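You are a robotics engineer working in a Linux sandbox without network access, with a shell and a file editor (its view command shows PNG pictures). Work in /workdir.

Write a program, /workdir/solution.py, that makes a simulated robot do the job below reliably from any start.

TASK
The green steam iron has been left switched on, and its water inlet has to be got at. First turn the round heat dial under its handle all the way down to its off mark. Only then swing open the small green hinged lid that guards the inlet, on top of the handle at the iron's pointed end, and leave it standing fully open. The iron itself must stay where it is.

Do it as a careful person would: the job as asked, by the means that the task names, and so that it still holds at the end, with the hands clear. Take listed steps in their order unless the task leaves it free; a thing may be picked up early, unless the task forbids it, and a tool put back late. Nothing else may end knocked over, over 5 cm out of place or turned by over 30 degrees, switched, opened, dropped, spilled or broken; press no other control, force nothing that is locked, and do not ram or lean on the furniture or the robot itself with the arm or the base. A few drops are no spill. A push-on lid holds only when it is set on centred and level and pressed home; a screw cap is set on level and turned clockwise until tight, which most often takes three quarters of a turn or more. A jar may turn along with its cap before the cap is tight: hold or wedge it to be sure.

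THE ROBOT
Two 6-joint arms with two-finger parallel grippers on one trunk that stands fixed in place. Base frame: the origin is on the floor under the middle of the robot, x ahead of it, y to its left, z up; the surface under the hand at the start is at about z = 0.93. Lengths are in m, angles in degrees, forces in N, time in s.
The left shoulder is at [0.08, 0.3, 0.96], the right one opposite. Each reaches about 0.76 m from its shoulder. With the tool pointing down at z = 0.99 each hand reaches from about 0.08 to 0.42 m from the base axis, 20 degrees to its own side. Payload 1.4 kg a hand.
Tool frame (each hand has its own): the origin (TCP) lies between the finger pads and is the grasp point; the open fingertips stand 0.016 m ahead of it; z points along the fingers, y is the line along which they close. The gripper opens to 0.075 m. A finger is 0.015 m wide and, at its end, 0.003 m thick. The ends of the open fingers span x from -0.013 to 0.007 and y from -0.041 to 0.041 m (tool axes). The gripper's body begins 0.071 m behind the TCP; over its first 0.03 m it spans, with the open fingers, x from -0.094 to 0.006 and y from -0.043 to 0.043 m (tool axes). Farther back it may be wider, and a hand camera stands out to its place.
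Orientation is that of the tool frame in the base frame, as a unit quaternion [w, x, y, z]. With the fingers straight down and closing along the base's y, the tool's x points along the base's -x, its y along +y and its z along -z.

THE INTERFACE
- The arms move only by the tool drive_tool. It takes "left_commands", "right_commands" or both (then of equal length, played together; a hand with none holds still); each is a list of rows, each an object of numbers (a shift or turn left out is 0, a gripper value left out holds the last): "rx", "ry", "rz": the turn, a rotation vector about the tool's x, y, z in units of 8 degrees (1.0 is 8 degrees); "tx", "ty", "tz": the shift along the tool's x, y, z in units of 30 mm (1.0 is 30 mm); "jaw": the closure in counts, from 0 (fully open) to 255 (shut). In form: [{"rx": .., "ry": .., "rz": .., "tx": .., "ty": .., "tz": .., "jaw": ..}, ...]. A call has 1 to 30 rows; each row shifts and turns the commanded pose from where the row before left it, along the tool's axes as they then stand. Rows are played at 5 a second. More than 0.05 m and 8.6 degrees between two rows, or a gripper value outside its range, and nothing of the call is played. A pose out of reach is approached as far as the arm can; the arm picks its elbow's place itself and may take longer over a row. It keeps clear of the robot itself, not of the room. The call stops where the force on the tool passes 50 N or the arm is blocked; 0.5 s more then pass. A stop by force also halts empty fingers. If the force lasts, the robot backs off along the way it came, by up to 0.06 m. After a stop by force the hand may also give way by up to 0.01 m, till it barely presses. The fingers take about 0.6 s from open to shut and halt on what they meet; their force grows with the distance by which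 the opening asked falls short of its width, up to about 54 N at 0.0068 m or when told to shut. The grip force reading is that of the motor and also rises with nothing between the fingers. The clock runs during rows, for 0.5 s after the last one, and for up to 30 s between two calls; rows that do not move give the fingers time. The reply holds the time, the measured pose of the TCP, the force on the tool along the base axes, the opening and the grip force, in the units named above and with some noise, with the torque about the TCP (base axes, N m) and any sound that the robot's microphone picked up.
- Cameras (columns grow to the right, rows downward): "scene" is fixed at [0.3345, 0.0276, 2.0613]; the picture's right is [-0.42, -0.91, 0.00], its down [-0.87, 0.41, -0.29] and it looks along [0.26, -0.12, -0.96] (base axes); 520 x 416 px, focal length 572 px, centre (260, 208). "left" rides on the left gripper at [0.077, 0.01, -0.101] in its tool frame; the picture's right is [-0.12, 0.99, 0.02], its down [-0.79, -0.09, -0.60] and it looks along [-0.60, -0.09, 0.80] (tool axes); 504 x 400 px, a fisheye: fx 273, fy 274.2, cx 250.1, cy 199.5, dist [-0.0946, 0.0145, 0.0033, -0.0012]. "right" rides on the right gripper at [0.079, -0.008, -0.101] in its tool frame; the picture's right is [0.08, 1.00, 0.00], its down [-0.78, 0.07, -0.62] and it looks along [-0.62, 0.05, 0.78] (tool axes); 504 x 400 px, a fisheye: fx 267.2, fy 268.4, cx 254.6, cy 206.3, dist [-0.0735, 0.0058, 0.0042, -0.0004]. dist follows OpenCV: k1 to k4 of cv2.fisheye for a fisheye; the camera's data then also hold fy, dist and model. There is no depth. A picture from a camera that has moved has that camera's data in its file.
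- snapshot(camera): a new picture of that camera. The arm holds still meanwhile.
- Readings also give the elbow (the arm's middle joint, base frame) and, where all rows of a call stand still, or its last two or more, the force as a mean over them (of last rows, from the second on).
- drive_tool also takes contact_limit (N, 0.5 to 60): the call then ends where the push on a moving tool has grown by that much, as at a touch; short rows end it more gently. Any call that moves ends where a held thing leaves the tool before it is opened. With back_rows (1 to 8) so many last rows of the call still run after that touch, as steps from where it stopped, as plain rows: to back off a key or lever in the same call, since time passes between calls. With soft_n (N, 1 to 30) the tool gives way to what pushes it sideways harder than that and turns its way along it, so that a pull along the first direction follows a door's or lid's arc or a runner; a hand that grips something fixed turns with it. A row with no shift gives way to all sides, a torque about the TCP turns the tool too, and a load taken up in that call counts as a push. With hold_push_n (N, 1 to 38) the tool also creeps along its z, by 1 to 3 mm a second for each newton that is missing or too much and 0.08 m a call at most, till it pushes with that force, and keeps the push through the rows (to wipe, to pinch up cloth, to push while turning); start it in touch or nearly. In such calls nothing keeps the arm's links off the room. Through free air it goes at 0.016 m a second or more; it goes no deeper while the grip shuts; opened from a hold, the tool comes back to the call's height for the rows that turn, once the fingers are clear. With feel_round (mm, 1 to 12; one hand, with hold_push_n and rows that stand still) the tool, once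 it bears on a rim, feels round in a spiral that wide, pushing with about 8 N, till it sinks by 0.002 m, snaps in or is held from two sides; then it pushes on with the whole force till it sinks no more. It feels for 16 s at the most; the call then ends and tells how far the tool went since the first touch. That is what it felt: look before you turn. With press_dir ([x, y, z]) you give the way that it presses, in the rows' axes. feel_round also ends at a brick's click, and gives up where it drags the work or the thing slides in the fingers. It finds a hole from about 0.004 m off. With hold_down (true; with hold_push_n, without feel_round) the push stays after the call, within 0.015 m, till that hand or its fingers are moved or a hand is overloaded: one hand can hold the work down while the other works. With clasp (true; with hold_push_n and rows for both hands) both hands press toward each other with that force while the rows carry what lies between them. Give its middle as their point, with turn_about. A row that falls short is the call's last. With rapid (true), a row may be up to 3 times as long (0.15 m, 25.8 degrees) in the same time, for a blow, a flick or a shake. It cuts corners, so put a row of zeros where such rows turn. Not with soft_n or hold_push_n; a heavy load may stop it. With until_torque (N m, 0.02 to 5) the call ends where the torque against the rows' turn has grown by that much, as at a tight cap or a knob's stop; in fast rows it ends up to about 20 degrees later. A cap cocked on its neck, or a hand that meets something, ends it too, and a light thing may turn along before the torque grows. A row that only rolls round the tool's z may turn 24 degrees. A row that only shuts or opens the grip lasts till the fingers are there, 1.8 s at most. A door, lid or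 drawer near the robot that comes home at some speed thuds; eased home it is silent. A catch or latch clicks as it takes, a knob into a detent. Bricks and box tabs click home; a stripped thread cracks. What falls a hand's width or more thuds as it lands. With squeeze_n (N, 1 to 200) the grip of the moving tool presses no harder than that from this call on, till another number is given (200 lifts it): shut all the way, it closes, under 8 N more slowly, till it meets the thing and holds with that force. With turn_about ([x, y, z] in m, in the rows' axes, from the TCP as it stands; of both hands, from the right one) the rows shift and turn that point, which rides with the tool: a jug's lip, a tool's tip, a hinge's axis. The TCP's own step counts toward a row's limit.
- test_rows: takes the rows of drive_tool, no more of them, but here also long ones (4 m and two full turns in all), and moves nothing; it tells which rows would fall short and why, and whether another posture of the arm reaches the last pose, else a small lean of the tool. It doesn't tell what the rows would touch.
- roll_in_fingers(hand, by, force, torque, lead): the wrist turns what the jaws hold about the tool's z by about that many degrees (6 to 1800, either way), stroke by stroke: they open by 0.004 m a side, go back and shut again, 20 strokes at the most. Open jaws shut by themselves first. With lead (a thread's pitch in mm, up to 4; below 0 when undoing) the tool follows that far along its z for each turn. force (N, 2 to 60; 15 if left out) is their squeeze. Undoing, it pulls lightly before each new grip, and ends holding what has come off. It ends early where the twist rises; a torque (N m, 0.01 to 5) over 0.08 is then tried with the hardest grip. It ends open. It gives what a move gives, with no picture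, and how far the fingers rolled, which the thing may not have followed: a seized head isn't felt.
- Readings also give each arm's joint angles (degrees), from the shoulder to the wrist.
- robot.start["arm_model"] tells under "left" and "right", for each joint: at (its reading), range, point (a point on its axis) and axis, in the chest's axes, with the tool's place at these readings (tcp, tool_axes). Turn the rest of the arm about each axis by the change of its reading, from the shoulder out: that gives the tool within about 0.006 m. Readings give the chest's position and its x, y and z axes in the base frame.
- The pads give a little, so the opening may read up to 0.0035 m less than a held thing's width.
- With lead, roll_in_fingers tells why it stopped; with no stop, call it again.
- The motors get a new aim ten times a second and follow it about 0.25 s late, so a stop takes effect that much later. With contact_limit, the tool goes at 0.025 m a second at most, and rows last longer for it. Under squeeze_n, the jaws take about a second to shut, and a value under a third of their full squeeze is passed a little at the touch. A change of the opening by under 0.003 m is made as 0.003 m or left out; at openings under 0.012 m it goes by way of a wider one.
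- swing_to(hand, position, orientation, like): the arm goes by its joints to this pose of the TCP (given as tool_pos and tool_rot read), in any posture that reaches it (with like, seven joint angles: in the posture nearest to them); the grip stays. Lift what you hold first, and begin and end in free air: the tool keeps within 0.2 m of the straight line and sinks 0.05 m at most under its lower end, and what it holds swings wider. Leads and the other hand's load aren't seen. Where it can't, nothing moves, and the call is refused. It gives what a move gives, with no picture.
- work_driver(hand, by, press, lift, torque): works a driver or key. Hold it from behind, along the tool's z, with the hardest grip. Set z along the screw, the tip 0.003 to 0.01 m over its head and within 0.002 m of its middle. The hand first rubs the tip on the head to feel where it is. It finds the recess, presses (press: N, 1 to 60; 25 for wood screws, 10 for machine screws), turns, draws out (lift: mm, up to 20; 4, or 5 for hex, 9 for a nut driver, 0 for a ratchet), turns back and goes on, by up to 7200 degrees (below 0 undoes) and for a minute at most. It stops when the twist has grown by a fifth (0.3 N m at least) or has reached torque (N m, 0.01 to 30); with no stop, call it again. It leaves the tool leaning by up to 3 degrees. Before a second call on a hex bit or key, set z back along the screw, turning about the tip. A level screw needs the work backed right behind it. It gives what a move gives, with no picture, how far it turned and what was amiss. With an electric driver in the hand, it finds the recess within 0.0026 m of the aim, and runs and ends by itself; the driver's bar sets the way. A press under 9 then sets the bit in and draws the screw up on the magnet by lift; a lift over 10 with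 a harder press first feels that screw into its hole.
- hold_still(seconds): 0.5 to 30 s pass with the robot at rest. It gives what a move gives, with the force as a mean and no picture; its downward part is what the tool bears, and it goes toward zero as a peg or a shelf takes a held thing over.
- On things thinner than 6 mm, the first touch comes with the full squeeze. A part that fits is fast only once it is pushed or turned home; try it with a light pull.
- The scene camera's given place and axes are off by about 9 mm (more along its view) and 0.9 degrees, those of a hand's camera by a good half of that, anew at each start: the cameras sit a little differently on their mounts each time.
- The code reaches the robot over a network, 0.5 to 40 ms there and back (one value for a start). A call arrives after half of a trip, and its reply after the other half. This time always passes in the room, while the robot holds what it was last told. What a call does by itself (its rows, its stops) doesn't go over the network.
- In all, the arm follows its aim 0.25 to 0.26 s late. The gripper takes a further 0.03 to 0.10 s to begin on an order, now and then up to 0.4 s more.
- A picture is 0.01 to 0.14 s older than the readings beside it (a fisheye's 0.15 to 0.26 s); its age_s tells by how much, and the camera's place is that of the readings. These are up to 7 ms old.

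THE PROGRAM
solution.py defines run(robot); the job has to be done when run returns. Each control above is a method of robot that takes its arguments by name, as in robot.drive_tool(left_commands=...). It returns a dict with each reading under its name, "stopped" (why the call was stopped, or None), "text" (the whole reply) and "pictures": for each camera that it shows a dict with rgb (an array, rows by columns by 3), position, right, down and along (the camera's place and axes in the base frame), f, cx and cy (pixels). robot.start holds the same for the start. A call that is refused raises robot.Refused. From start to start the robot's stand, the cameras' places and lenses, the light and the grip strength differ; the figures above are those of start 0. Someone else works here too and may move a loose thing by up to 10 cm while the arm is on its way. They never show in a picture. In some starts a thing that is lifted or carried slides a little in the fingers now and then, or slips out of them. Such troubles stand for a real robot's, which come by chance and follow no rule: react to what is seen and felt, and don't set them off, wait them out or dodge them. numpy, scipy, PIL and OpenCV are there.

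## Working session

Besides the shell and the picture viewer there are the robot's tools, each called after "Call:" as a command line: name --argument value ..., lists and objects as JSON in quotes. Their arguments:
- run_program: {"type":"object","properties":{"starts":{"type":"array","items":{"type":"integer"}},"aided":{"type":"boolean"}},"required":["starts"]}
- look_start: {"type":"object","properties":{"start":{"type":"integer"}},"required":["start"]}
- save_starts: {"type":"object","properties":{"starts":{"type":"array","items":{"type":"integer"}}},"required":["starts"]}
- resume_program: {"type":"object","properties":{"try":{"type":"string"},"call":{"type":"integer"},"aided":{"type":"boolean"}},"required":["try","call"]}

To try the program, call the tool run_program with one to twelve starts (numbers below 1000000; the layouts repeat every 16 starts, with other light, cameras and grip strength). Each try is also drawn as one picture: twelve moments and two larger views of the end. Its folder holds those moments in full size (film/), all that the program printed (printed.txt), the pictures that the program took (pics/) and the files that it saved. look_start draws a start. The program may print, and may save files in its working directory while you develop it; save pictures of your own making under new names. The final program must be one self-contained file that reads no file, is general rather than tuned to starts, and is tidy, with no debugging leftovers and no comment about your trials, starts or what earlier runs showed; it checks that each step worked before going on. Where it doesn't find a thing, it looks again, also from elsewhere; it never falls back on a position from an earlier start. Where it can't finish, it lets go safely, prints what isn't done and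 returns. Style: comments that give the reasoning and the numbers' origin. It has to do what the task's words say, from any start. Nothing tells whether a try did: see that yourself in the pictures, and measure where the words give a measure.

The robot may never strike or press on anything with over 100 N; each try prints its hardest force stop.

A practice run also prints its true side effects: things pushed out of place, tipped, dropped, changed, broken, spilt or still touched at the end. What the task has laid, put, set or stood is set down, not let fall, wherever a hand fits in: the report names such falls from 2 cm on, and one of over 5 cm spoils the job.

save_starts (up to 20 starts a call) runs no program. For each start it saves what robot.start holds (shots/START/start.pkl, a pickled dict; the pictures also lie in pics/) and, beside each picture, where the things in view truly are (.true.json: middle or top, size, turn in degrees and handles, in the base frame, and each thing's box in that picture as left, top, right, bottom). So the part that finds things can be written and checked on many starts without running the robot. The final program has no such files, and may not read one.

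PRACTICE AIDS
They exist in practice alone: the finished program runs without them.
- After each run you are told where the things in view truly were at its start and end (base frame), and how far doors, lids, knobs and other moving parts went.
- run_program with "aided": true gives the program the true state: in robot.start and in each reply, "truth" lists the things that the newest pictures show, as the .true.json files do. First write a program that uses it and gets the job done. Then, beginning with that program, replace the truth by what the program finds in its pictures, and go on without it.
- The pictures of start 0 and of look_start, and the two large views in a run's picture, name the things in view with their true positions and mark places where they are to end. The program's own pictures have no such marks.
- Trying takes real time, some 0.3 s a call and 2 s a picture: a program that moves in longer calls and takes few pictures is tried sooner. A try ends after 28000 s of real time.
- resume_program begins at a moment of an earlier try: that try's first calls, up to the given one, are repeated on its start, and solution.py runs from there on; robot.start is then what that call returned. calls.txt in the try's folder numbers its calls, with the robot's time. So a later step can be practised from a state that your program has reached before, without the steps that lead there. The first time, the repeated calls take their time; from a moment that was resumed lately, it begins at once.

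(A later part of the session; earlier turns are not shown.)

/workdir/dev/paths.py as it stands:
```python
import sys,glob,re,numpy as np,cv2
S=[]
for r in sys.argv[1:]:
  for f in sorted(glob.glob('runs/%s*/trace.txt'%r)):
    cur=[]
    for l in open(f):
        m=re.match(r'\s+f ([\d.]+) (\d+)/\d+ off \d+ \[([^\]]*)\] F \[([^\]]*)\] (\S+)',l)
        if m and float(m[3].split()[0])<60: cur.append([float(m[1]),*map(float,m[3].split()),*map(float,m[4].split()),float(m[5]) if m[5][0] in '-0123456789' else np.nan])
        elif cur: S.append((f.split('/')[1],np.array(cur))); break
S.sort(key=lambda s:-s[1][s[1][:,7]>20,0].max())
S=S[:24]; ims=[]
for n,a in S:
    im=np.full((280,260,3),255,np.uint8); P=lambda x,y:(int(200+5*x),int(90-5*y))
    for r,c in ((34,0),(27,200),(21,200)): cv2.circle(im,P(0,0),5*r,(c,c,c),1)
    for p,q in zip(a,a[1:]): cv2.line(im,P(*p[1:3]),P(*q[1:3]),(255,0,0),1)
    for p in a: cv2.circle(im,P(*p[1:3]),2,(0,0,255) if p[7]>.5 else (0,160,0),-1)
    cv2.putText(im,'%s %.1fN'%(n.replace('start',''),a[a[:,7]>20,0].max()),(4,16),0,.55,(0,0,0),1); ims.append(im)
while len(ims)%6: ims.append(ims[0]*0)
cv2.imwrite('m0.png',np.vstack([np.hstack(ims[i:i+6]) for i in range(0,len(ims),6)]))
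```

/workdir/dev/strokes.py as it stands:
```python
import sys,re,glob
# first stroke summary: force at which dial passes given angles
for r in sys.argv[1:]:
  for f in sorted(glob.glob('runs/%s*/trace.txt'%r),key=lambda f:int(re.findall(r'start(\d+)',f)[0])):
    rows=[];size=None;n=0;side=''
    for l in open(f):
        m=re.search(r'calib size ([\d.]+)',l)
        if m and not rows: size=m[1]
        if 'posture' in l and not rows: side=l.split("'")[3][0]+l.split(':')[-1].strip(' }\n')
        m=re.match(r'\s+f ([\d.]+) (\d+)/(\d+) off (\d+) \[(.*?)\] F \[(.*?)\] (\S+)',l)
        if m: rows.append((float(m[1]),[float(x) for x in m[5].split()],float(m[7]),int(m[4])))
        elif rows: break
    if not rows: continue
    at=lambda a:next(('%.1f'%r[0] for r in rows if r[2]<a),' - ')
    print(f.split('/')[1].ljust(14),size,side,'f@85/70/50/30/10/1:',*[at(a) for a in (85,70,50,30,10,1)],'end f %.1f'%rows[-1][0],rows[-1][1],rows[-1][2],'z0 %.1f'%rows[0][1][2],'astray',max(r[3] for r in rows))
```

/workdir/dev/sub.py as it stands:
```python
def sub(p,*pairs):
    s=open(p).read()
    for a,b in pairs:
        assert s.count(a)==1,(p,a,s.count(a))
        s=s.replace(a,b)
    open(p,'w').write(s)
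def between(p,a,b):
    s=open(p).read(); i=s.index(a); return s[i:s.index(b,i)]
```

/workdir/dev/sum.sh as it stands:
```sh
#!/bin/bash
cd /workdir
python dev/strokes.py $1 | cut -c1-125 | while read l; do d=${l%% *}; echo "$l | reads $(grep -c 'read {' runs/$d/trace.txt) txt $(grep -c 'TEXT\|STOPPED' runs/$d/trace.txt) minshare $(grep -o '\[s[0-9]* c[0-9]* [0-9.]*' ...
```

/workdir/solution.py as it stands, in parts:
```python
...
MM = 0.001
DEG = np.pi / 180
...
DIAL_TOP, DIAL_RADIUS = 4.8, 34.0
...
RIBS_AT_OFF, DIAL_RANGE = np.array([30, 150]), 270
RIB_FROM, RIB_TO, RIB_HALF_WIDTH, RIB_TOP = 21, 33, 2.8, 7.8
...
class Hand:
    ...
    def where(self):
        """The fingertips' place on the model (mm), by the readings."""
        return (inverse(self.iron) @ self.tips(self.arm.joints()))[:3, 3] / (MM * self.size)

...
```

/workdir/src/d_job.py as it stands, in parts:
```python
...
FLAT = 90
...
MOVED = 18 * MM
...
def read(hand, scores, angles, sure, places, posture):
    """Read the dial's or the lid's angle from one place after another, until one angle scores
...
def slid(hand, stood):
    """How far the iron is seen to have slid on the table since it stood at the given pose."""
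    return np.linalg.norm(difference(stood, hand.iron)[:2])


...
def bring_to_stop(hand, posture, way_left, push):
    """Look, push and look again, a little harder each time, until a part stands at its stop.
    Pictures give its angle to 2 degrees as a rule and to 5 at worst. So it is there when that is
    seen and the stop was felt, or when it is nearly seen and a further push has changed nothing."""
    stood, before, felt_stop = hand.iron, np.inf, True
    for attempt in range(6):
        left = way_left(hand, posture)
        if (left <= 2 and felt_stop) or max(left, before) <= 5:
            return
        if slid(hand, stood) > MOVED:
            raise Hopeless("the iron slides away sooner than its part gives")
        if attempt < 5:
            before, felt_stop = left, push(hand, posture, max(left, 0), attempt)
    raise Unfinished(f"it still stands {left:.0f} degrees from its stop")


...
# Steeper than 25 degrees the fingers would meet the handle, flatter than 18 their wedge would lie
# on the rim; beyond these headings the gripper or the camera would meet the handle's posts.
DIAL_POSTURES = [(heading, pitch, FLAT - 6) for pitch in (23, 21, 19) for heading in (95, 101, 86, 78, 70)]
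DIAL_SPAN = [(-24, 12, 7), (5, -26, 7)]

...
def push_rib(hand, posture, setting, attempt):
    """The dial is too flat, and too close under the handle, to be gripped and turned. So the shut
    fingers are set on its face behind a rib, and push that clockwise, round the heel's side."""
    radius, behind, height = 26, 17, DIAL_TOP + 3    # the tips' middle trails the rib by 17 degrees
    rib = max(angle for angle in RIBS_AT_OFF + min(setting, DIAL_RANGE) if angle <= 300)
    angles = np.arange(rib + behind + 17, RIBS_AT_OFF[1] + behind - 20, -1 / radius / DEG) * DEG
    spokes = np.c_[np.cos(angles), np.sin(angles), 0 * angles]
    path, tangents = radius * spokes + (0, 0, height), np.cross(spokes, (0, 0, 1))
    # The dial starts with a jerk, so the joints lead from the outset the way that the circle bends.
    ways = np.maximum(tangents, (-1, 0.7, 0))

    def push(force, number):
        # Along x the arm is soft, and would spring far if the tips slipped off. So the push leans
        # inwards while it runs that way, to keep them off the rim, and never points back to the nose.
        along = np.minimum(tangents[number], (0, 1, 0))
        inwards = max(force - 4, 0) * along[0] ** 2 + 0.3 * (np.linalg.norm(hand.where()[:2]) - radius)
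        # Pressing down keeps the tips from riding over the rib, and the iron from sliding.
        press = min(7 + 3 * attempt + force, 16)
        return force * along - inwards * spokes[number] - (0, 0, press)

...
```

View /workdir/m0.png

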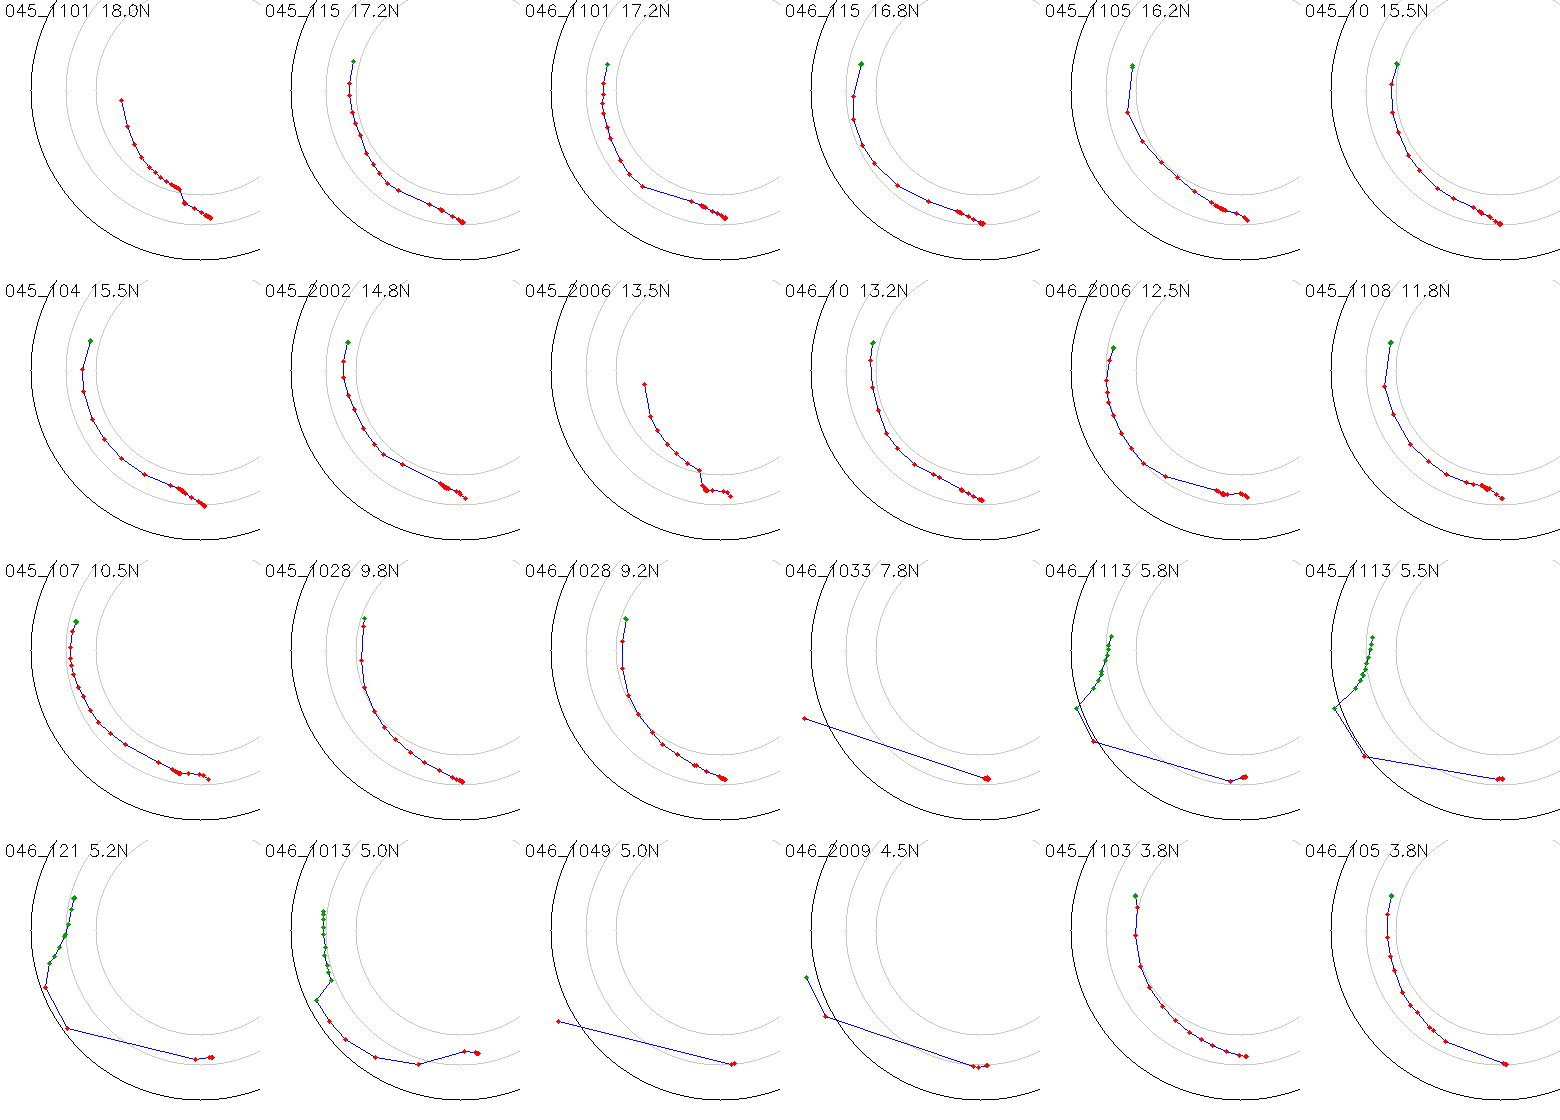

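```bash
cd /workdir && cat > /tmp/s.py <<'P'
import glob,re,numpy as np,sys
out=[]
for f in sorted(glob.glob('runs/04[5-9]*/trace.txt')+glob.glob('runs/05*/trace.txt')+glob.glob('runs/039*/trace.txt')):
    prev=None
    for l in open(f):
        m=re.match(r'\s+f ([\d.]+) (\d+)/\d+ off \d+ \[([^\]]*)\].*slid \[([^\]]*)\]',l)
        if m:
            s=np.array(m[4].split(),float)[:2]; lid=float(m[3].split()[0])>60
            if prev is not None: out.append((np.linalg.norm(s-prev),f.split('/')[1],lid,m[1],m[2],(s-prev).round(1)))
            prev=s
        else: prev=None
out.sort(key=lambda o:-o[0])
print(len(out))
for o in out[:26]: print('%.1f'%o[0],*o[1:])
P
python3 /tmp/s.py
python3 - <<'P'
exec(open('dev/sub.py').read())
sub('src/d_job.py',
("(heading, pitch, FLAT - 6) for pitch in (23, 21, 19)","(heading, pitch, FLAT - 2.5) for pitch in (22, 20, 18)"),
("""    radius, behind, height = 26, 17, DIAL_TOP + 3    # the tips' middle trails the rib by 17 degrees
""","""    radius, height = (RIB_FROM + RIB_TO) / 2, DIAL_TOP + 3
    centre = np.array([6, -1, height])      # the tips' middle is this far off their lower corner
"""),
("np.arange(rib + behind + 17, RIBS_AT_OFF[1] + behind - 20, -1 / radius / DEG)","np.arange(rib + 20, RIBS_AT_OFF[1] - 3, -1 / radius / DEG)"),
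("radius * spokes + (0, 0, height), np.cross","centre + radius * spokes, np.cross"),
("inwards = max(force - 4, 0) * along[0] ** 2 + 0.3 * (np.linalg.norm(hand.where()[:2]) - radius)",
 "inwards = 0.8 * max(force - 4, 0) * along[0] ** 2 + 0.3 * (np.linalg.norm(hand.where() - centre) - radius)"),
)
P
cat src/*.py dev/hook.py > solution.py
```

```text
1538
7.9 048_start1105 False 4.9 53 [-3.6  7. ]
7.4 048_start1028 False 6.5 56 [-2.8  6.8]
6.7 048_start1105 False 4.6 52 [-3.  6.]
6.1 048_start1028 False 6.0 54 [-2.8  5.4]
4.3 048_start1013 False 1.8 48 [-0.9  4.2]
4.2 048_start1101 False 2.0 0 [-3.1  2.9]
4.1 046_start1113 False 6.2 28 [4.1 0.1]
3.7 048_start10 False 10.0 37 [3.4 1.4]
3.4 048_start1013 False 2.5 48 [-1.5  3.1]
3.4 046_start1113 True 0.8 10 [ 2.8 -1.9]
2.8 048_start115 False 9.2 37 [2.7 0.9]
2.8 048_start105 True 0.6 12 [ 2.6 -0.9]
2.7 046_start1049 True 0.5 13 [ 2.5 -1. ]
2.7 048_start104 False 8.5 41 [2.4 1.2]
2.6 046_start1113 False 5.8 3 [-2.6  0. ]
2.6 047_start1033 True 0.4 7 [ 2.5 -0.7]
2.4 047_start2009 True 0.5 11 [ 2.  -1.4]
2.4 048_start1029 False 0.6 48 [1.5 1.9]
2.3 045_start1113 False 1.6 37 [-2.2  0.8]
2.2 047_start1049 True 0.9 11 [ 2. -1.]
2.2 046_start1049 False 6.0 30 [ 2.  -0.8]
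2.1 046_start1033 True 0.6 7 [ 2.1 -0.1]
2.1 048_start1105 False 7.8 44 [1.6 1.3]
2.1 045_start1101 False 18.0 20 [-1.9 -0.8]
2.1 047_start2002 True 0.8 18 [1.5 1.4]
2.0 045_start107 False 8.5 48 [1.1 1.7]
```

Call:
run_program --starts '[1101,115,10,1105,104,2006,1013,1028,121,1033,1049,2002]' --aided true

```text
start 1101: the program ran to its end; ended at 132 s after 113 calls; force stops 0; side effects: none; picture: runs/049_start1101/film.png
truly, at the start (base frame, m): iron heat dial middle [0.701, 0.035, 0.989], turned to 90.0 degrees (shut 0.0, open 270.0); iron filler lid middle [0.71, -0.073, 1.033], turned to 15.0 degrees (shut 0.0, open 85.0); measuring jug middle [0.545, -0.277, 1.0], turned -88.0 degrees; mobile phone middle [0.456, 0.711, 0.928], turned -88.0 degrees; wallet middle [0.388, 0.838, 0.934], turned -92.0 degrees
truly, at the end (base frame, m): iron heat dial middle [0.702, 0.035, 0.989], turned to 0.0 degrees (shut 0.0, open 270.0); iron filler lid middle [0.709, -0.065, 1.055], turned to 85.0 degrees (shut 0.0, open 85.0); mobile phone middle [0.456, 0.711, 0.928], turned -88.0 degrees; measuring jug middle [0.545, -0.277, 1.0], turned -88.0 degrees; wallet middle [0.388, 0.838, 0.934], turned -92.0 degrees
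truly, parts that move: iron heat dial turns from 0 (shut) to 270 (open) degrees: 90 at the start, -0 to 90 on the way, 0 at the end; iron filler lid turns from 0 (shut) to 85 (open) degrees: 15 at the start, 14.8 to 85 on the way, 85 at the end; iron steam button slides from 0 (shut) to 5 (open) mm: -0 at the start, -0 to -0 on the way, -0 at the end; iron spray button slides from 0 (shut) to 5 (open) mm: -0 at the start, -0 to -0 on the way, -0 at the end
The dial is off and the lid stands fully open.

start 115: the program ran to its end; ended at 136 s after 111 calls; force stops 0; side effects: none; picture: runs/049_start115/film.png
truly, at the start (base frame, m): iron heat dial middle [0.682, -0.014, 0.965], turned to 90.0 degrees (shut 0.0, open 270.0); iron filler lid middle [0.679, -0.12, 1.009], turned to 15.0 degrees (shut 0.0, open 85.0); measuring jug middle [0.468, -0.415, 0.976], turned 32.0 degrees
truly, at the end (base frame, m): iron heat dial middle [0.683, -0.014, 0.965], turned to 0.0 degrees (shut 0.0, open 270.0); iron filler lid middle [0.679, -0.112, 1.031], turned to 85.0 degrees (shut 0.0, open 85.0); measuring jug middle [0.468, -0.415, 0.976], turned 32.0 degrees
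truly, parts that move: iron heat dial turns from 0 (shut) to 270 (open) degrees: 90 at the start, -0 to 90 on the way, 0 at the end; iron filler lid turns from 0 (shut) to 85 (open) degrees: 15 at the start, 14.8 to 85 on the way, 85 at the end; iron steam button slides from 0 (shut) to 5 (open) mm: -0 at the start, -0 to -0 on the way, -0 at the end; iron spray button slides from 0 (shut) to 5 (open) mm: -0 at the start, -0 to -0 on the way, -0 at the end
The dial is off and the lid stands fully open.

start 10: the program ran to its end; ended at 124 s after 107 calls; force stops 0; side effects: none; picture: runs/049_start10/film.png
truly, at the start (base frame, m): iron heat dial middle [0.718, -0.054, 0.912], turned to 90.0 degrees (shut 0.0, open 270.0); iron filler lid middle [0.708, -0.153, 0.953], turned to 15.0 degrees (shut 0.0, open 85.0); measuring jug middle [0.521, -0.308, 0.922], turned 132.0 degrees; mobile phone middle [0.61, 0.605, 0.856], turned -104.0 degrees
truly, at the end (base frame, m): iron heat dial middle [0.718, -0.054, 0.912], turned to 0.0 degrees (shut 0.0, open 270.0); iron filler lid middle [0.709, -0.146, 0.973], turned to 85.0 degrees (shut 0.0, open 85.0); measuring jug middle [0.521, -0.308, 0.922], turned 132.0 degrees; mobile phone middle [0.61, 0.605, 0.856], turned -104.0 degrees
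truly, parts that move: iron heat dial turns from 0 (shut) to 270 (open) degrees: 90 at the start, -0 to 90 on the way, 0 at the end; iron filler lid turns from 0 (shut) to 85 (open) degrees: 15 at the start, 14.8 to 85 on the way, 85 at the end; iron steam button slides from 0 (shut) to 4 (open) mm: -0 at the start, -0 to -0 on the way, -0 at the end; iron spray button slides from 0 (shut) to 4 (open) mm: -0 at the start, -0 to -0 on the way, -0 at the end
The dial is off and the lid stands fully open.

start 1105: the program ran to its end; ended at 125 s after 109 calls; force stops 0; side effects: none; picture: runs/049_start1105/film.png
truly, at the start (base frame, m): iron heat dial middle [0.682, 0.048, 0.913], turned to 90.0 degrees (shut 0.0, open 270.0); iron filler lid middle [0.67, -0.052, 0.954], turned to 15.0 degrees (shut 0.0, open 85.0); steam iron middle [0.68, 0.031, 0.913], turned -96.0 degrees; flap pocket middle [0.791, -0.321, 0.857], its own corners [[0.711, -0.146, 0.854], [0.604, -0.274, 0.854], [0.834, -0.482, 0.856], [0.957, -0.333, 0.857]], 100% lying open; iron spray button middle [0.675, -0.015, 0.965], slid to -0.0 (shut 0.0, open 0.004); iron steam button middle [0.678, 0.012, 0.971], slid to -0.0 (shut 0.0, open 0.004); mobile phone middle [0.571, 0.675, 0.857], turned -68.0 degrees
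truly, at the end (base frame, m): iron heat dial middle [0.682, 0.047, 0.913], turned to 0.0 degrees (shut 0.0, open 270.0); iron filler lid middle [0.671, -0.045, 0.975], turned to 85.0 degrees (shut 0.0, open 85.0); steam iron middle [0.68, 0.031, 0.913], turned -96.0 degrees; iron steam button middle [0.678, 0.012, 0.971], slid to -0.0 (shut 0.0, open 0.004); mobile phone middle [0.571, 0.675, 0.857], turned -68.0 degrees; iron spray button middle [0.675, -0.015, 0.965], slid to -0.0 (shut 0.0, open 0.004)
truly, parts that move: iron heat dial turns from 0 (shut) to 270 (open) degrees: 90 at the start, -0 to 90 on the way, 0 at the end; iron filler lid turns from 0 (shut) to 85 (open) degrees: 15 at the start, 14.8 to 85 on the way, 85 at the end; iron spray button slides from 0 (shut) to 4 (open) mm: -0 at the start, -0 to -0 on the way, -0 at the end; iron steam button slides from 0 (shut) to 4 (open) mm: -0 at the start, -0 to -0 on the way, -0 at the end
The dial is off and the lid stands fully open.

start 104: the program ran to its end; ended at 129 s after 107 calls; force stops 0; side effects: none; picture: runs/049_start104/film.png
truly, at the start (base frame, m): iron heat dial middle [0.697, -0.048, 0.966], turned to 90.0 degrees (shut 0.0, open 270.0); iron filler lid middle [0.685, -0.154, 1.01], turned to 15.0 degrees (shut 0.0, open 85.0)
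truly, at the end (base frame, m): iron heat dial middle [0.698, -0.048, 0.966], turned to 0.0 degrees (shut 0.0, open 270.0); iron filler lid middle [0.686, -0.146, 1.032], turned to 85.0 degrees (shut 0.0, open 85.0)
truly, parts that move: iron heat dial turns from 0 (shut) to 270 (open) degrees: 90 at the start, -0 to 90 on the way, 0 at the end; iron filler lid turns from 0 (shut) to 85 (open) degrees: 15 at the start, 14.8 to 85 on the way, 85 at the end; iron steam button slides from 0 (shut) to 5 (open) mm: -0 at the start, -0 to -0 on the way, -0 at the end; iron spray button slides from 0 (shut) to 5 (open) mm: -0 at the start, -0 to -0 on the way, -0 at the end
The dial is off and the lid stands fully open.

start 2006: the program ran to its end; ended at 129 s after 103 calls; force stops 0; side effects: none; picture: runs/049_start2006/film.png
truly, at the start (base frame, m): iron heat dial middle [0.677, -0.048, 0.987], turned to 90.0 degrees (shut 0.0, open 270.0); iron filler lid middle [0.673, -0.156, 1.031], turned to 15.0 degrees (shut 0.0, open 85.0); measuring jug middle [0.457, -0.495, 0.998], turned 163.0 degrees; mobile phone middle [0.495, 0.59, 0.927], turned -132.0 degrees
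truly, at the end (base frame, m): iron heat dial middle [0.677, -0.049, 0.987], turned to 0.0 degrees (shut 0.0, open 270.0); iron filler lid middle [0.673, -0.148, 1.054], turned to 85.0 degrees (shut 0.0, open 85.0); mobile phone middle [0.495, 0.59, 0.927], turned -132.0 degrees; measuring jug middle [0.457, -0.495, 0.998], turned 163.0 degrees
truly, parts that move: iron heat dial turns from 0 (shut) to 270 (open) degrees: 90 at the start, -0 to 90 on the way, 0 at the end; iron filler lid turns from 0 (shut) to 85 (open) degrees: 15 at the start, 14.8 to 85 on the way, 85 at the end; iron steam button slides from 0 (shut) to 5 (open) mm: -0 at the start, -0 to -0 on the way, -0 at the end; iron spray button slides from 0 (shut) to 5 (open) mm: -0 at the start, -0 to -0 on the way, -0 at the end
The dial is off and the lid stands fully open.

start 1013: the program ran to its end; ended at 122 s after 101 calls; force stops 0; side effects: none; picture: runs/049_start1013/film.png
truly, at the start (base frame, m): iron heat dial middle [0.7, 0.062, 0.893], turned to 90.0 degrees (shut 0.0, open 270.0); iron filler lid middle [0.707, -0.036, 0.934], turned to 15.0 degrees (shut 0.0, open 85.0); measuring jug middle [0.53, -0.356, 0.903], turned 21.0 degrees; steam iron middle [0.701, 0.046, 0.893], turned -86.0 degrees; mobile phone middle [0.46, 0.695, 0.838], turned -82.0 degrees; iron steam button middle [0.703, 0.027, 0.95], slid to -0.0 (shut 0.0, open 0.004); iron cord middle [0.821, 0.306, 0.868]; iron spray button middle [0.705, 0.0, 0.945], slid to -0.0 (shut 0.0, open 0.004)
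truly, at the end (base frame, m): iron heat dial middle [0.7, 0.062, 0.893], turned to 0.3 degrees (shut 0.0, open 270.0); iron filler lid middle [0.707, -0.029, 0.954], turned to 85.0 degrees (shut 0.0, open 85.0); measuring jug middle [0.53, -0.356, 0.903], turned 21.0 degrees; steam iron middle [0.701, 0.046, 0.893], turned -86.0 degrees; mobile phone middle [0.46, 0.695, 0.838], turned -82.0 degrees; iron steam button middle [0.703, 0.027, 0.95], slid to -0.0 (shut 0.0, open 0.004); iron cord middle [0.819, 0.307, 0.87]; iron spray button middle [0.705, 0.0, 0.945], slid to -0.0 (shut 0.0, open 0.004)
truly, parts that move: iron heat dial turns from 0 (shut) to 270 (open) degrees: 90 at the start, -0 to 90.1 on the way, 0.3 at the end; iron filler lid turns from 0 (shut) to 85 (open) degrees: 15 at the start, 14.8 to 85 on the way, 85 at the end; iron steam button slides from 0 (shut) to 4 (open) mm: -0 at the start, -0 to -0 on the way, -0 at the end; iron spray button slides from 0 (shut) to 4 (open) mm: -0 at the start, -0 to -0 on the way, -0 at the end
The dial is off and the lid stands fully open.

start 1028: the program ran to its end; ended at 128 s after 113 calls; force stops 0; side effects: none; picture: runs/049_start1028/film.png
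truly, at the start (base frame, m): iron heat dial middle [0.652, 0.044, 0.879], turned to 90.0 degrees (shut 0.0, open 270.0); iron filler lid middle [0.656, -0.053, 0.92], turned to 15.0 degrees (shut 0.0, open 85.0); measuring jug middle [0.497, -0.381, 0.89], turned 75.0 degrees; mobile phone middle [0.418, 0.604, 0.825], turned -59.0 degrees; steam iron middle [0.653, 0.028, 0.88], turned -88.0 degrees; iron cord middle [0.778, 0.29, 0.856]; iron steam button middle [0.653, 0.009, 0.936], slid to -0.0 (shut 0.0, open 0.004); iron spray button middle [0.654, -0.017, 0.931], slid to -0.0 (shut 0.0, open 0.004); lining piece middle [0.797, 0.43, 0.822], its own corners [[0.645, 0.53, 0.822], [0.672, 0.308, 0.822], [0.94, 0.339, 0.824], [0.915, 0.555, 0.822]], 96% lying open
truly, at the end (base frame, m): iron heat dial middle [0.653, 0.044, 0.879], turned to 0.0 degrees (shut 0.0, open 270.0); iron filler lid middle [0.656, -0.046, 0.94], turned to 85.0 degrees (shut 0.0, open 85.0); measuring jug middle [0.497, -0.381, 0.89], turned 75.0 degrees; mobile phone middle [0.418, 0.604, 0.825], turned -59.0 degrees; steam iron middle [0.653, 0.028, 0.88], turned -88.0 degrees; iron cord middle [0.78, 0.29, 0.856]; iron steam button middle [0.654, 0.009, 0.936], slid to -0.0 (shut 0.0, open 0.004); iron spray button middle [0.655, -0.017, 0.931], slid to -0.0 (shut 0.0, open 0.004); lining piece middle [0.797, 0.43, 0.822], its own corners [[0.645, 0.529, 0.822], [0.672, 0.309, 0.822], [0.939, 0.339, 0.824], [0.914, 0.555, 0.822]], 96% lying open
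truly, parts that move: iron heat dial turns from 0 (shut) to 270 (open) degrees: 90 at the start, -0 to 90 on the way, 0 at the end; iron filler lid turns from 0 (shut) to 85 (open) degrees: 15 at the start, 14.8 to 85 on the way, 85 at the end; iron steam button slides from 0 (shut) to 4 (open) mm: -0 at the start, -0 to -0 on the way, -0 at the end; iron spray button slides from 0 (shut) to 4 (open) mm: -0 at the start, -0 to -0 on the way, -0 at the end
The dial is off and the lid stands fully open.

start 121: the program ran to its end; ended at 146 s after 115 calls; force stops 0; side effects: none; picture: runs/049_start121/film.png
truly, at the start (base frame, m): iron heat dial middle [0.722, 0.036, 0.886], turned to 90.0 degrees (shut 0.0, open 270.0); iron filler lid middle [0.719, -0.062, 0.926], turned to 15.0 degrees (shut 0.0, open 85.0); measuring jug middle [0.548, -0.244, 0.896], turned 61.0 degrees; mobile phone middle [0.548, 0.602, 0.832], turned -125.0 degrees; steam iron middle [0.722, 0.02, 0.886], turned -92.0 degrees; iron cord middle [0.838, 0.286, 0.865]; iron steam button middle [0.721, 0.001, 0.943], slid to -0.0 (shut 0.0, open 0.004)
truly, at the end (base frame, m): iron heat dial middle [0.723, 0.035, 0.886], turned to 0.1 degrees (shut 0.0, open 270.0); iron filler lid middle [0.719, -0.055, 0.946], turned to 85.0 degrees (shut 0.0, open 85.0); measuring jug middle [0.548, -0.244, 0.896], turned 61.0 degrees; mobile phone middle [0.548, 0.602, 0.832], turned -125.0 degrees
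truly, parts that move: iron heat dial turns from 0 (shut) to 270 (open) degrees: 90 at the start, -0 to 90 on the way, 0.1 at the end; iron filler lid turns from 0 (shut) to 85 (open) degrees: 15 at the start, 14.8 to 85 on the way, 85 at the end; iron steam button slides from 0 (shut) to 4 (open) mm: -0 at the start, -0 to -0 on the way, -0 at the end; iron spray button slides from 0 (shut) to 4 (open) mm: -0 at the start, -0 to -0 on the way, -0 at the end
The dial is off and the lid stands fully open.

start 1033: the program ran to its end; ended at 147 s after 118 calls; force stops 0; side effects: none; picture: runs/049_start1033/film.png
truly, at the start (base frame, m): iron heat dial middle [0.722, 0.036, 0.886], turned to 90.0 degrees (shut 0.0, open 270.0); iron filler lid middle [0.719, -0.062, 0.926], turned to 15.0 degrees (shut 0.0, open 85.0); measuring jug middle [0.548, -0.244, 0.896], turned 61.0 degrees; mobile phone middle [0.548, 0.602, 0.832], turned -125.0 degrees; steam iron middle [0.722, 0.02, 0.886], turned -92.0 degrees; iron cord middle [0.838, 0.286, 0.865]; iron steam button middle [0.721, 0.001, 0.943], slid to -0.0 (shut 0.0, open 0.004)
truly, at the end (base frame, m): iron heat dial middle [0.723, 0.036, 0.886], turned to 0.0 degrees (shut 0.0, open 270.0); iron filler lid middle [0.719, -0.054, 0.946], turned to 85.0 degrees (shut 0.0, open 85.0); measuring jug middle [0.548, -0.244, 0.896], turned 61.0 degrees; mobile phone middle [0.548, 0.602, 0.832], turned -125.0 degrees
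truly, parts that move: iron heat dial turns from 0 (shut) to 270 (open) degrees: 90 at the start, -0 to 90 on the way, 0 at the end; iron filler lid turns from 0 (shut) to 85 (open) degrees: 15 at the start, 14.8 to 85 on the way, 85 at the end; iron steam button slides from 0 (shut) to 4 (open) mm: -0 at the start, -0 to -0 on the way, -0 at the end; iron spray button slides from 0 (shut) to 4 (open) mm: -0 at the start, -0 to -0 on the way, -0 at the end
The dial is off and the lid stands fully open.

start 1049: the program ran to its end; ended at 144 s after 111 calls; force stops 0; side effects: none; picture: runs/049_start1049/film.png
truly, at the start (base frame, m): iron heat dial middle [0.722, 0.036, 0.886], turned to 90.0 degrees (shut 0.0, open 270.0); iron filler lid middle [0.719, -0.062, 0.926], turned to 15.0 degrees (shut 0.0, open 85.0); measuring jug middle [0.548, -0.244, 0.896], turned 61.0 degrees; mobile phone middle [0.548, 0.602, 0.832], turned -125.0 degrees; steam iron middle [0.722, 0.02, 0.886], turned -92.0 degrees; iron cord middle [0.838, 0.286, 0.865]; iron steam button middle [0.721, 0.001, 0.943], slid to -0.0 (shut 0.0, open 0.004)
truly, at the end (base frame, m): iron heat dial middle [0.723, 0.035, 0.886], turned to 0.3 degrees (shut 0.0, open 270.0); iron filler lid middle [0.719, -0.055, 0.946], turned to 85.0 degrees (shut 0.0, open 85.0); measuring jug middle [0.548, -0.244, 0.896], turned 61.0 degrees; mobile phone middle [0.548, 0.602, 0.832], turned -125.0 degrees
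truly, parts that move: iron heat dial turns from 0 (shut) to 270 (open) degrees: 90 at the start, -0 to 90 on the way, 0.3 at the end; iron filler lid turns from 0 (shut) to 85 (open) degrees: 15 at the start, 14.8 to 85 on the way, 85 at the end; iron steam button slides from 0 (shut) to 4 (open) mm: -0 at the start, -0 to -0 on the way, -0 at the end; iron spray button slides from 0 (shut) to 4 (open) mm: -0 at the start, -0 to -0 on the way, -0 at the end
The dial is off and the lid stands fully open.

start 2002: the program ran to its end; ended at 125 s after 109 calls; force stops 0; side effects: none; picture: runs/049_start2002/film.png
truly, at the start (base frame, m): iron heat dial middle [0.715, -0.021, 0.971], turned to 90.0 degrees (shut 0.0, open 270.0); iron filler lid middle [0.712, -0.127, 1.015], turned to 15.0 degrees (shut 0.0, open 85.0); measuring jug middle [0.515, -0.431, 0.982], turned 137.0 degrees; mobile phone middle [0.474, 0.621, 0.912], turned -88.0 degrees
truly, at the end (base frame, m): iron heat dial middle [0.715, -0.021, 0.971], turned to 0.0 degrees (shut 0.0, open 270.0); iron filler lid middle [0.713, -0.12, 1.037], turned to 85.0 degrees (shut 0.0, open 85.0); mobile phone middle [0.474, 0.621, 0.912], turned -88.0 degrees; measuring jug middle [0.515, -0.431, 0.982], turned 137.0 degrees
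truly, parts that move: iron heat dial turns from 0 (shut) to 270 (open) degrees: 90 at the start, -0 to 90 on the way, 0 at the end; iron filler lid turns from 0 (shut) to 85 (open) degrees: 15 at the start, 14.8 to 85 on the way, 85 at the end; iron steam button slides from 0 (shut) to 5 (open) mm: -0 at the start, -0 to -0 on the way, -0 at the end; iron spray button slides from 0 (shut) to 5 (open) mm: -0 at the start, -0 to -0 on the way, -0 at the end
The dial is off and the lid stands fully open.
```

```bash
cd /workdir && dev/sum.sh 049; python3 dev/paths.py 049
```

```text
049_start10    0.894 r(95, 22, 87.5) f 11.8 11.5 10.8 9.8 9.5 9.5 end f 10.2 [-18.9, 5.8, 8.1] -0.0 z0 8.0 | reads 4 txt 0 minshare 0.71
049_start104   0.954 r(95, 22, 87.5) f 10.5 10.0 9.2 8.5 9.2 9.2 end f 10.0 [-19.2, 6.0, 7.5] -0.0 z0 7.4 a | reads 4 txt 0 minshare 0.71
049_start115   0.948 r(95, 22, 87.5) f 12.0 11.5 11.0 10.2 10.8 11.2 end f 12.2 [-19.2, 5.6, 7.4] -0.0 z0 7 | reads 4 txt 0 minshare 0.67
049_start121   0.876 l(86, 22, 87.5) f 2.8 2.8 1.6 2.6 2.4 2.1 end f 3.6 [-19.4, 5.9, 7.5] -0.0 z0 8.2 astr | reads 5 txt 0 minshare 0.56
049_start1013  0.885 r(95, 22, 87.5) f 2.0 3.0 3.2 3.2 2.8 2.5 end f 4.2 [-19.9, 4.6, 7.9] -0.0 z0 7.5 astr | reads 6 txt 0 minshare 0.66
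049_start1028  0.873 r(95, 22, 87.5) f 7.5 7.5 6.5 6.2 8.2 8.2 end f 9.0 [-20.0, 6.2, 8.4] -0.0 z0 8.5 astr | reads 8 txt 0 minshare 0.60
049_start1033  0.884 l(86, 22, 87.5) f 4.0 4.0 1.8 1.8 1.8 1.8 end f 3.5 [-18.5, 2.8, 8.3] -0.0 z0 8.6 astr | reads 5 txt 0 minshare 0.62
049_start1049  0.884 l(86, 22, 87.5) f 1.0 0.8 1.0 1.8 1.8 1.8 end f 3.0 [-19.3, 1.5, 8.5] -0.0 z0 9.0 astr | reads 5 txt 0 minshare 0.70
049_start1101  0.972 r(95, 22, 87.5) f 12.8 12.0 6.0 6.2 7.5 7.5 end f 8.5 [-17.5, 5.5, 7.6] -0.0 z0 7.6 as | reads 4 txt 0 minshare 0.69
049_start1105  0.909 r(95, 22, 87.5) f 11.8 12.2 10.8 10.2 10.0 10.0 end f 10.5 [-19.6, 5.0, 8.4] -0.0 z0 8 | reads 4 txt 0 minshare 0.66
049_start2002  0.963 r(95, 22, 87.5) f 11.5 11.0 10.2 9.2 9.0 8.8 end f 10.0 [-18.7, 5.7, 7.7] -0.0 z0 7.8 | reads 4 txt 0 minshare 0.68
049_start2006  0.969 r(95, 22, 87.5) f 10.8 10.0 9.2 8.5 7.2 7.2 end f 8.2 [-18.2, 5.0, 8.0] -0.0 z0 8.1 as | reads 4 txt 0 minshare 0.70
```

View /workdir/m0.png

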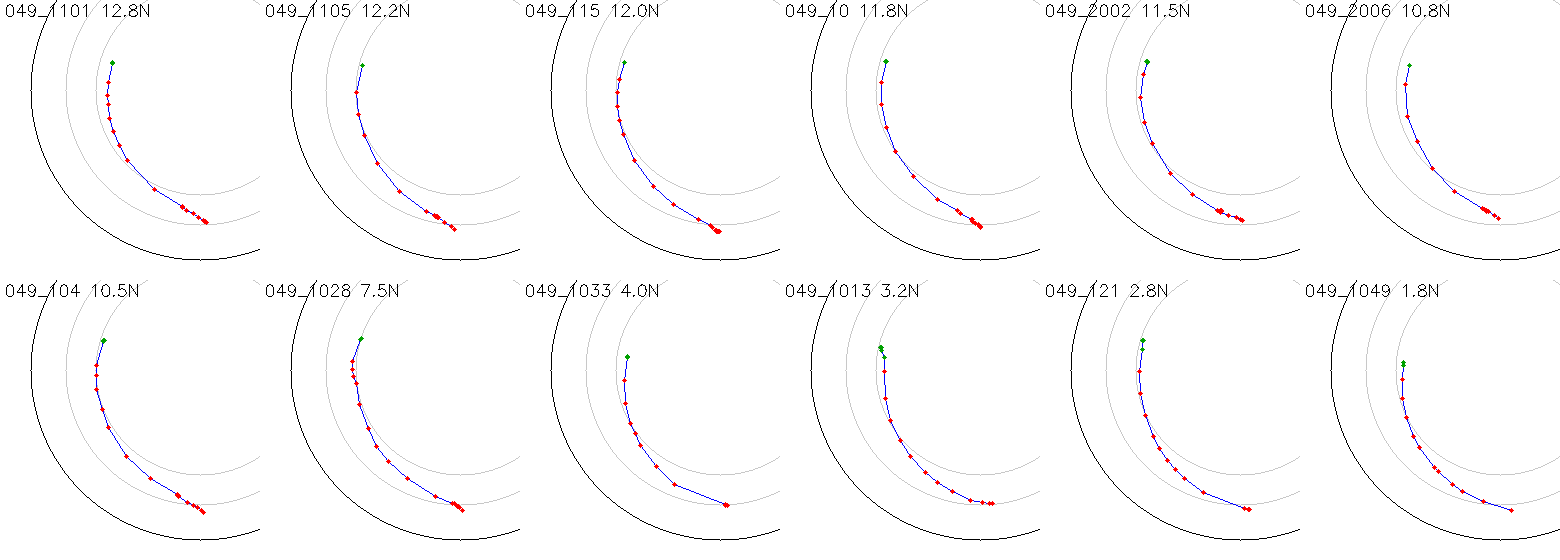

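```bash
cd /workdir && python3 - <<'P'
exec(open('dev/sub.py').read())
sub('src/d_job.py',
("""# on the rim; beyond these headings the gripper or the camera would meet the handle's posts.
""","""# on the rim; beyond these headings the gripper or the camera would meet the handle's posts.
# The roll is known to a degree, so 2.5 less surely sets them on the corner that leads.
"""),
("""    fingers are set on its face behind a rib, and push that clockwise, round the heel's side.\"\"\"
    radius, height = (RIB_FROM + RIB_TO) / 2, DIAL_TOP + 3
    centre = np.array([6, -1, height])      # the tips' middle is this far off their lower corner
""","""    fingers' corner is set on its face behind a rib, and pushes that clockwise, round the heel's side.\"\"\"
    radius = (RIB_FROM + RIB_TO) / 2 + 1    # the corner creeps inwards on its way up to the rib
    height = DIAL_TOP + 3
    centre = np.array([6, -1, height])      # the tips' middle is this far off that corner
"""),
("""        # inwards while it runs that way, to keep them off the rim, and never points back to the nose.
""","""        # inwards while it runs that way, to keep them off the rim, and never points back to the nose.
        # The first 4 N only slide them up to the rib, and don't lean.
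"""),
("""        if slid(hand, stood) > MOVED:
""","""        # A push may slide it 15 mm before that shows, and at 50 mm it is out of place.
        if slid(hand, stood) > 30 * MM:
"""),
)
P
cat src/*.py dev/hook.py > solution.py; rm -rf dev/src_v4; cp -r src dev/src_v4
```

```text
(no output)
```

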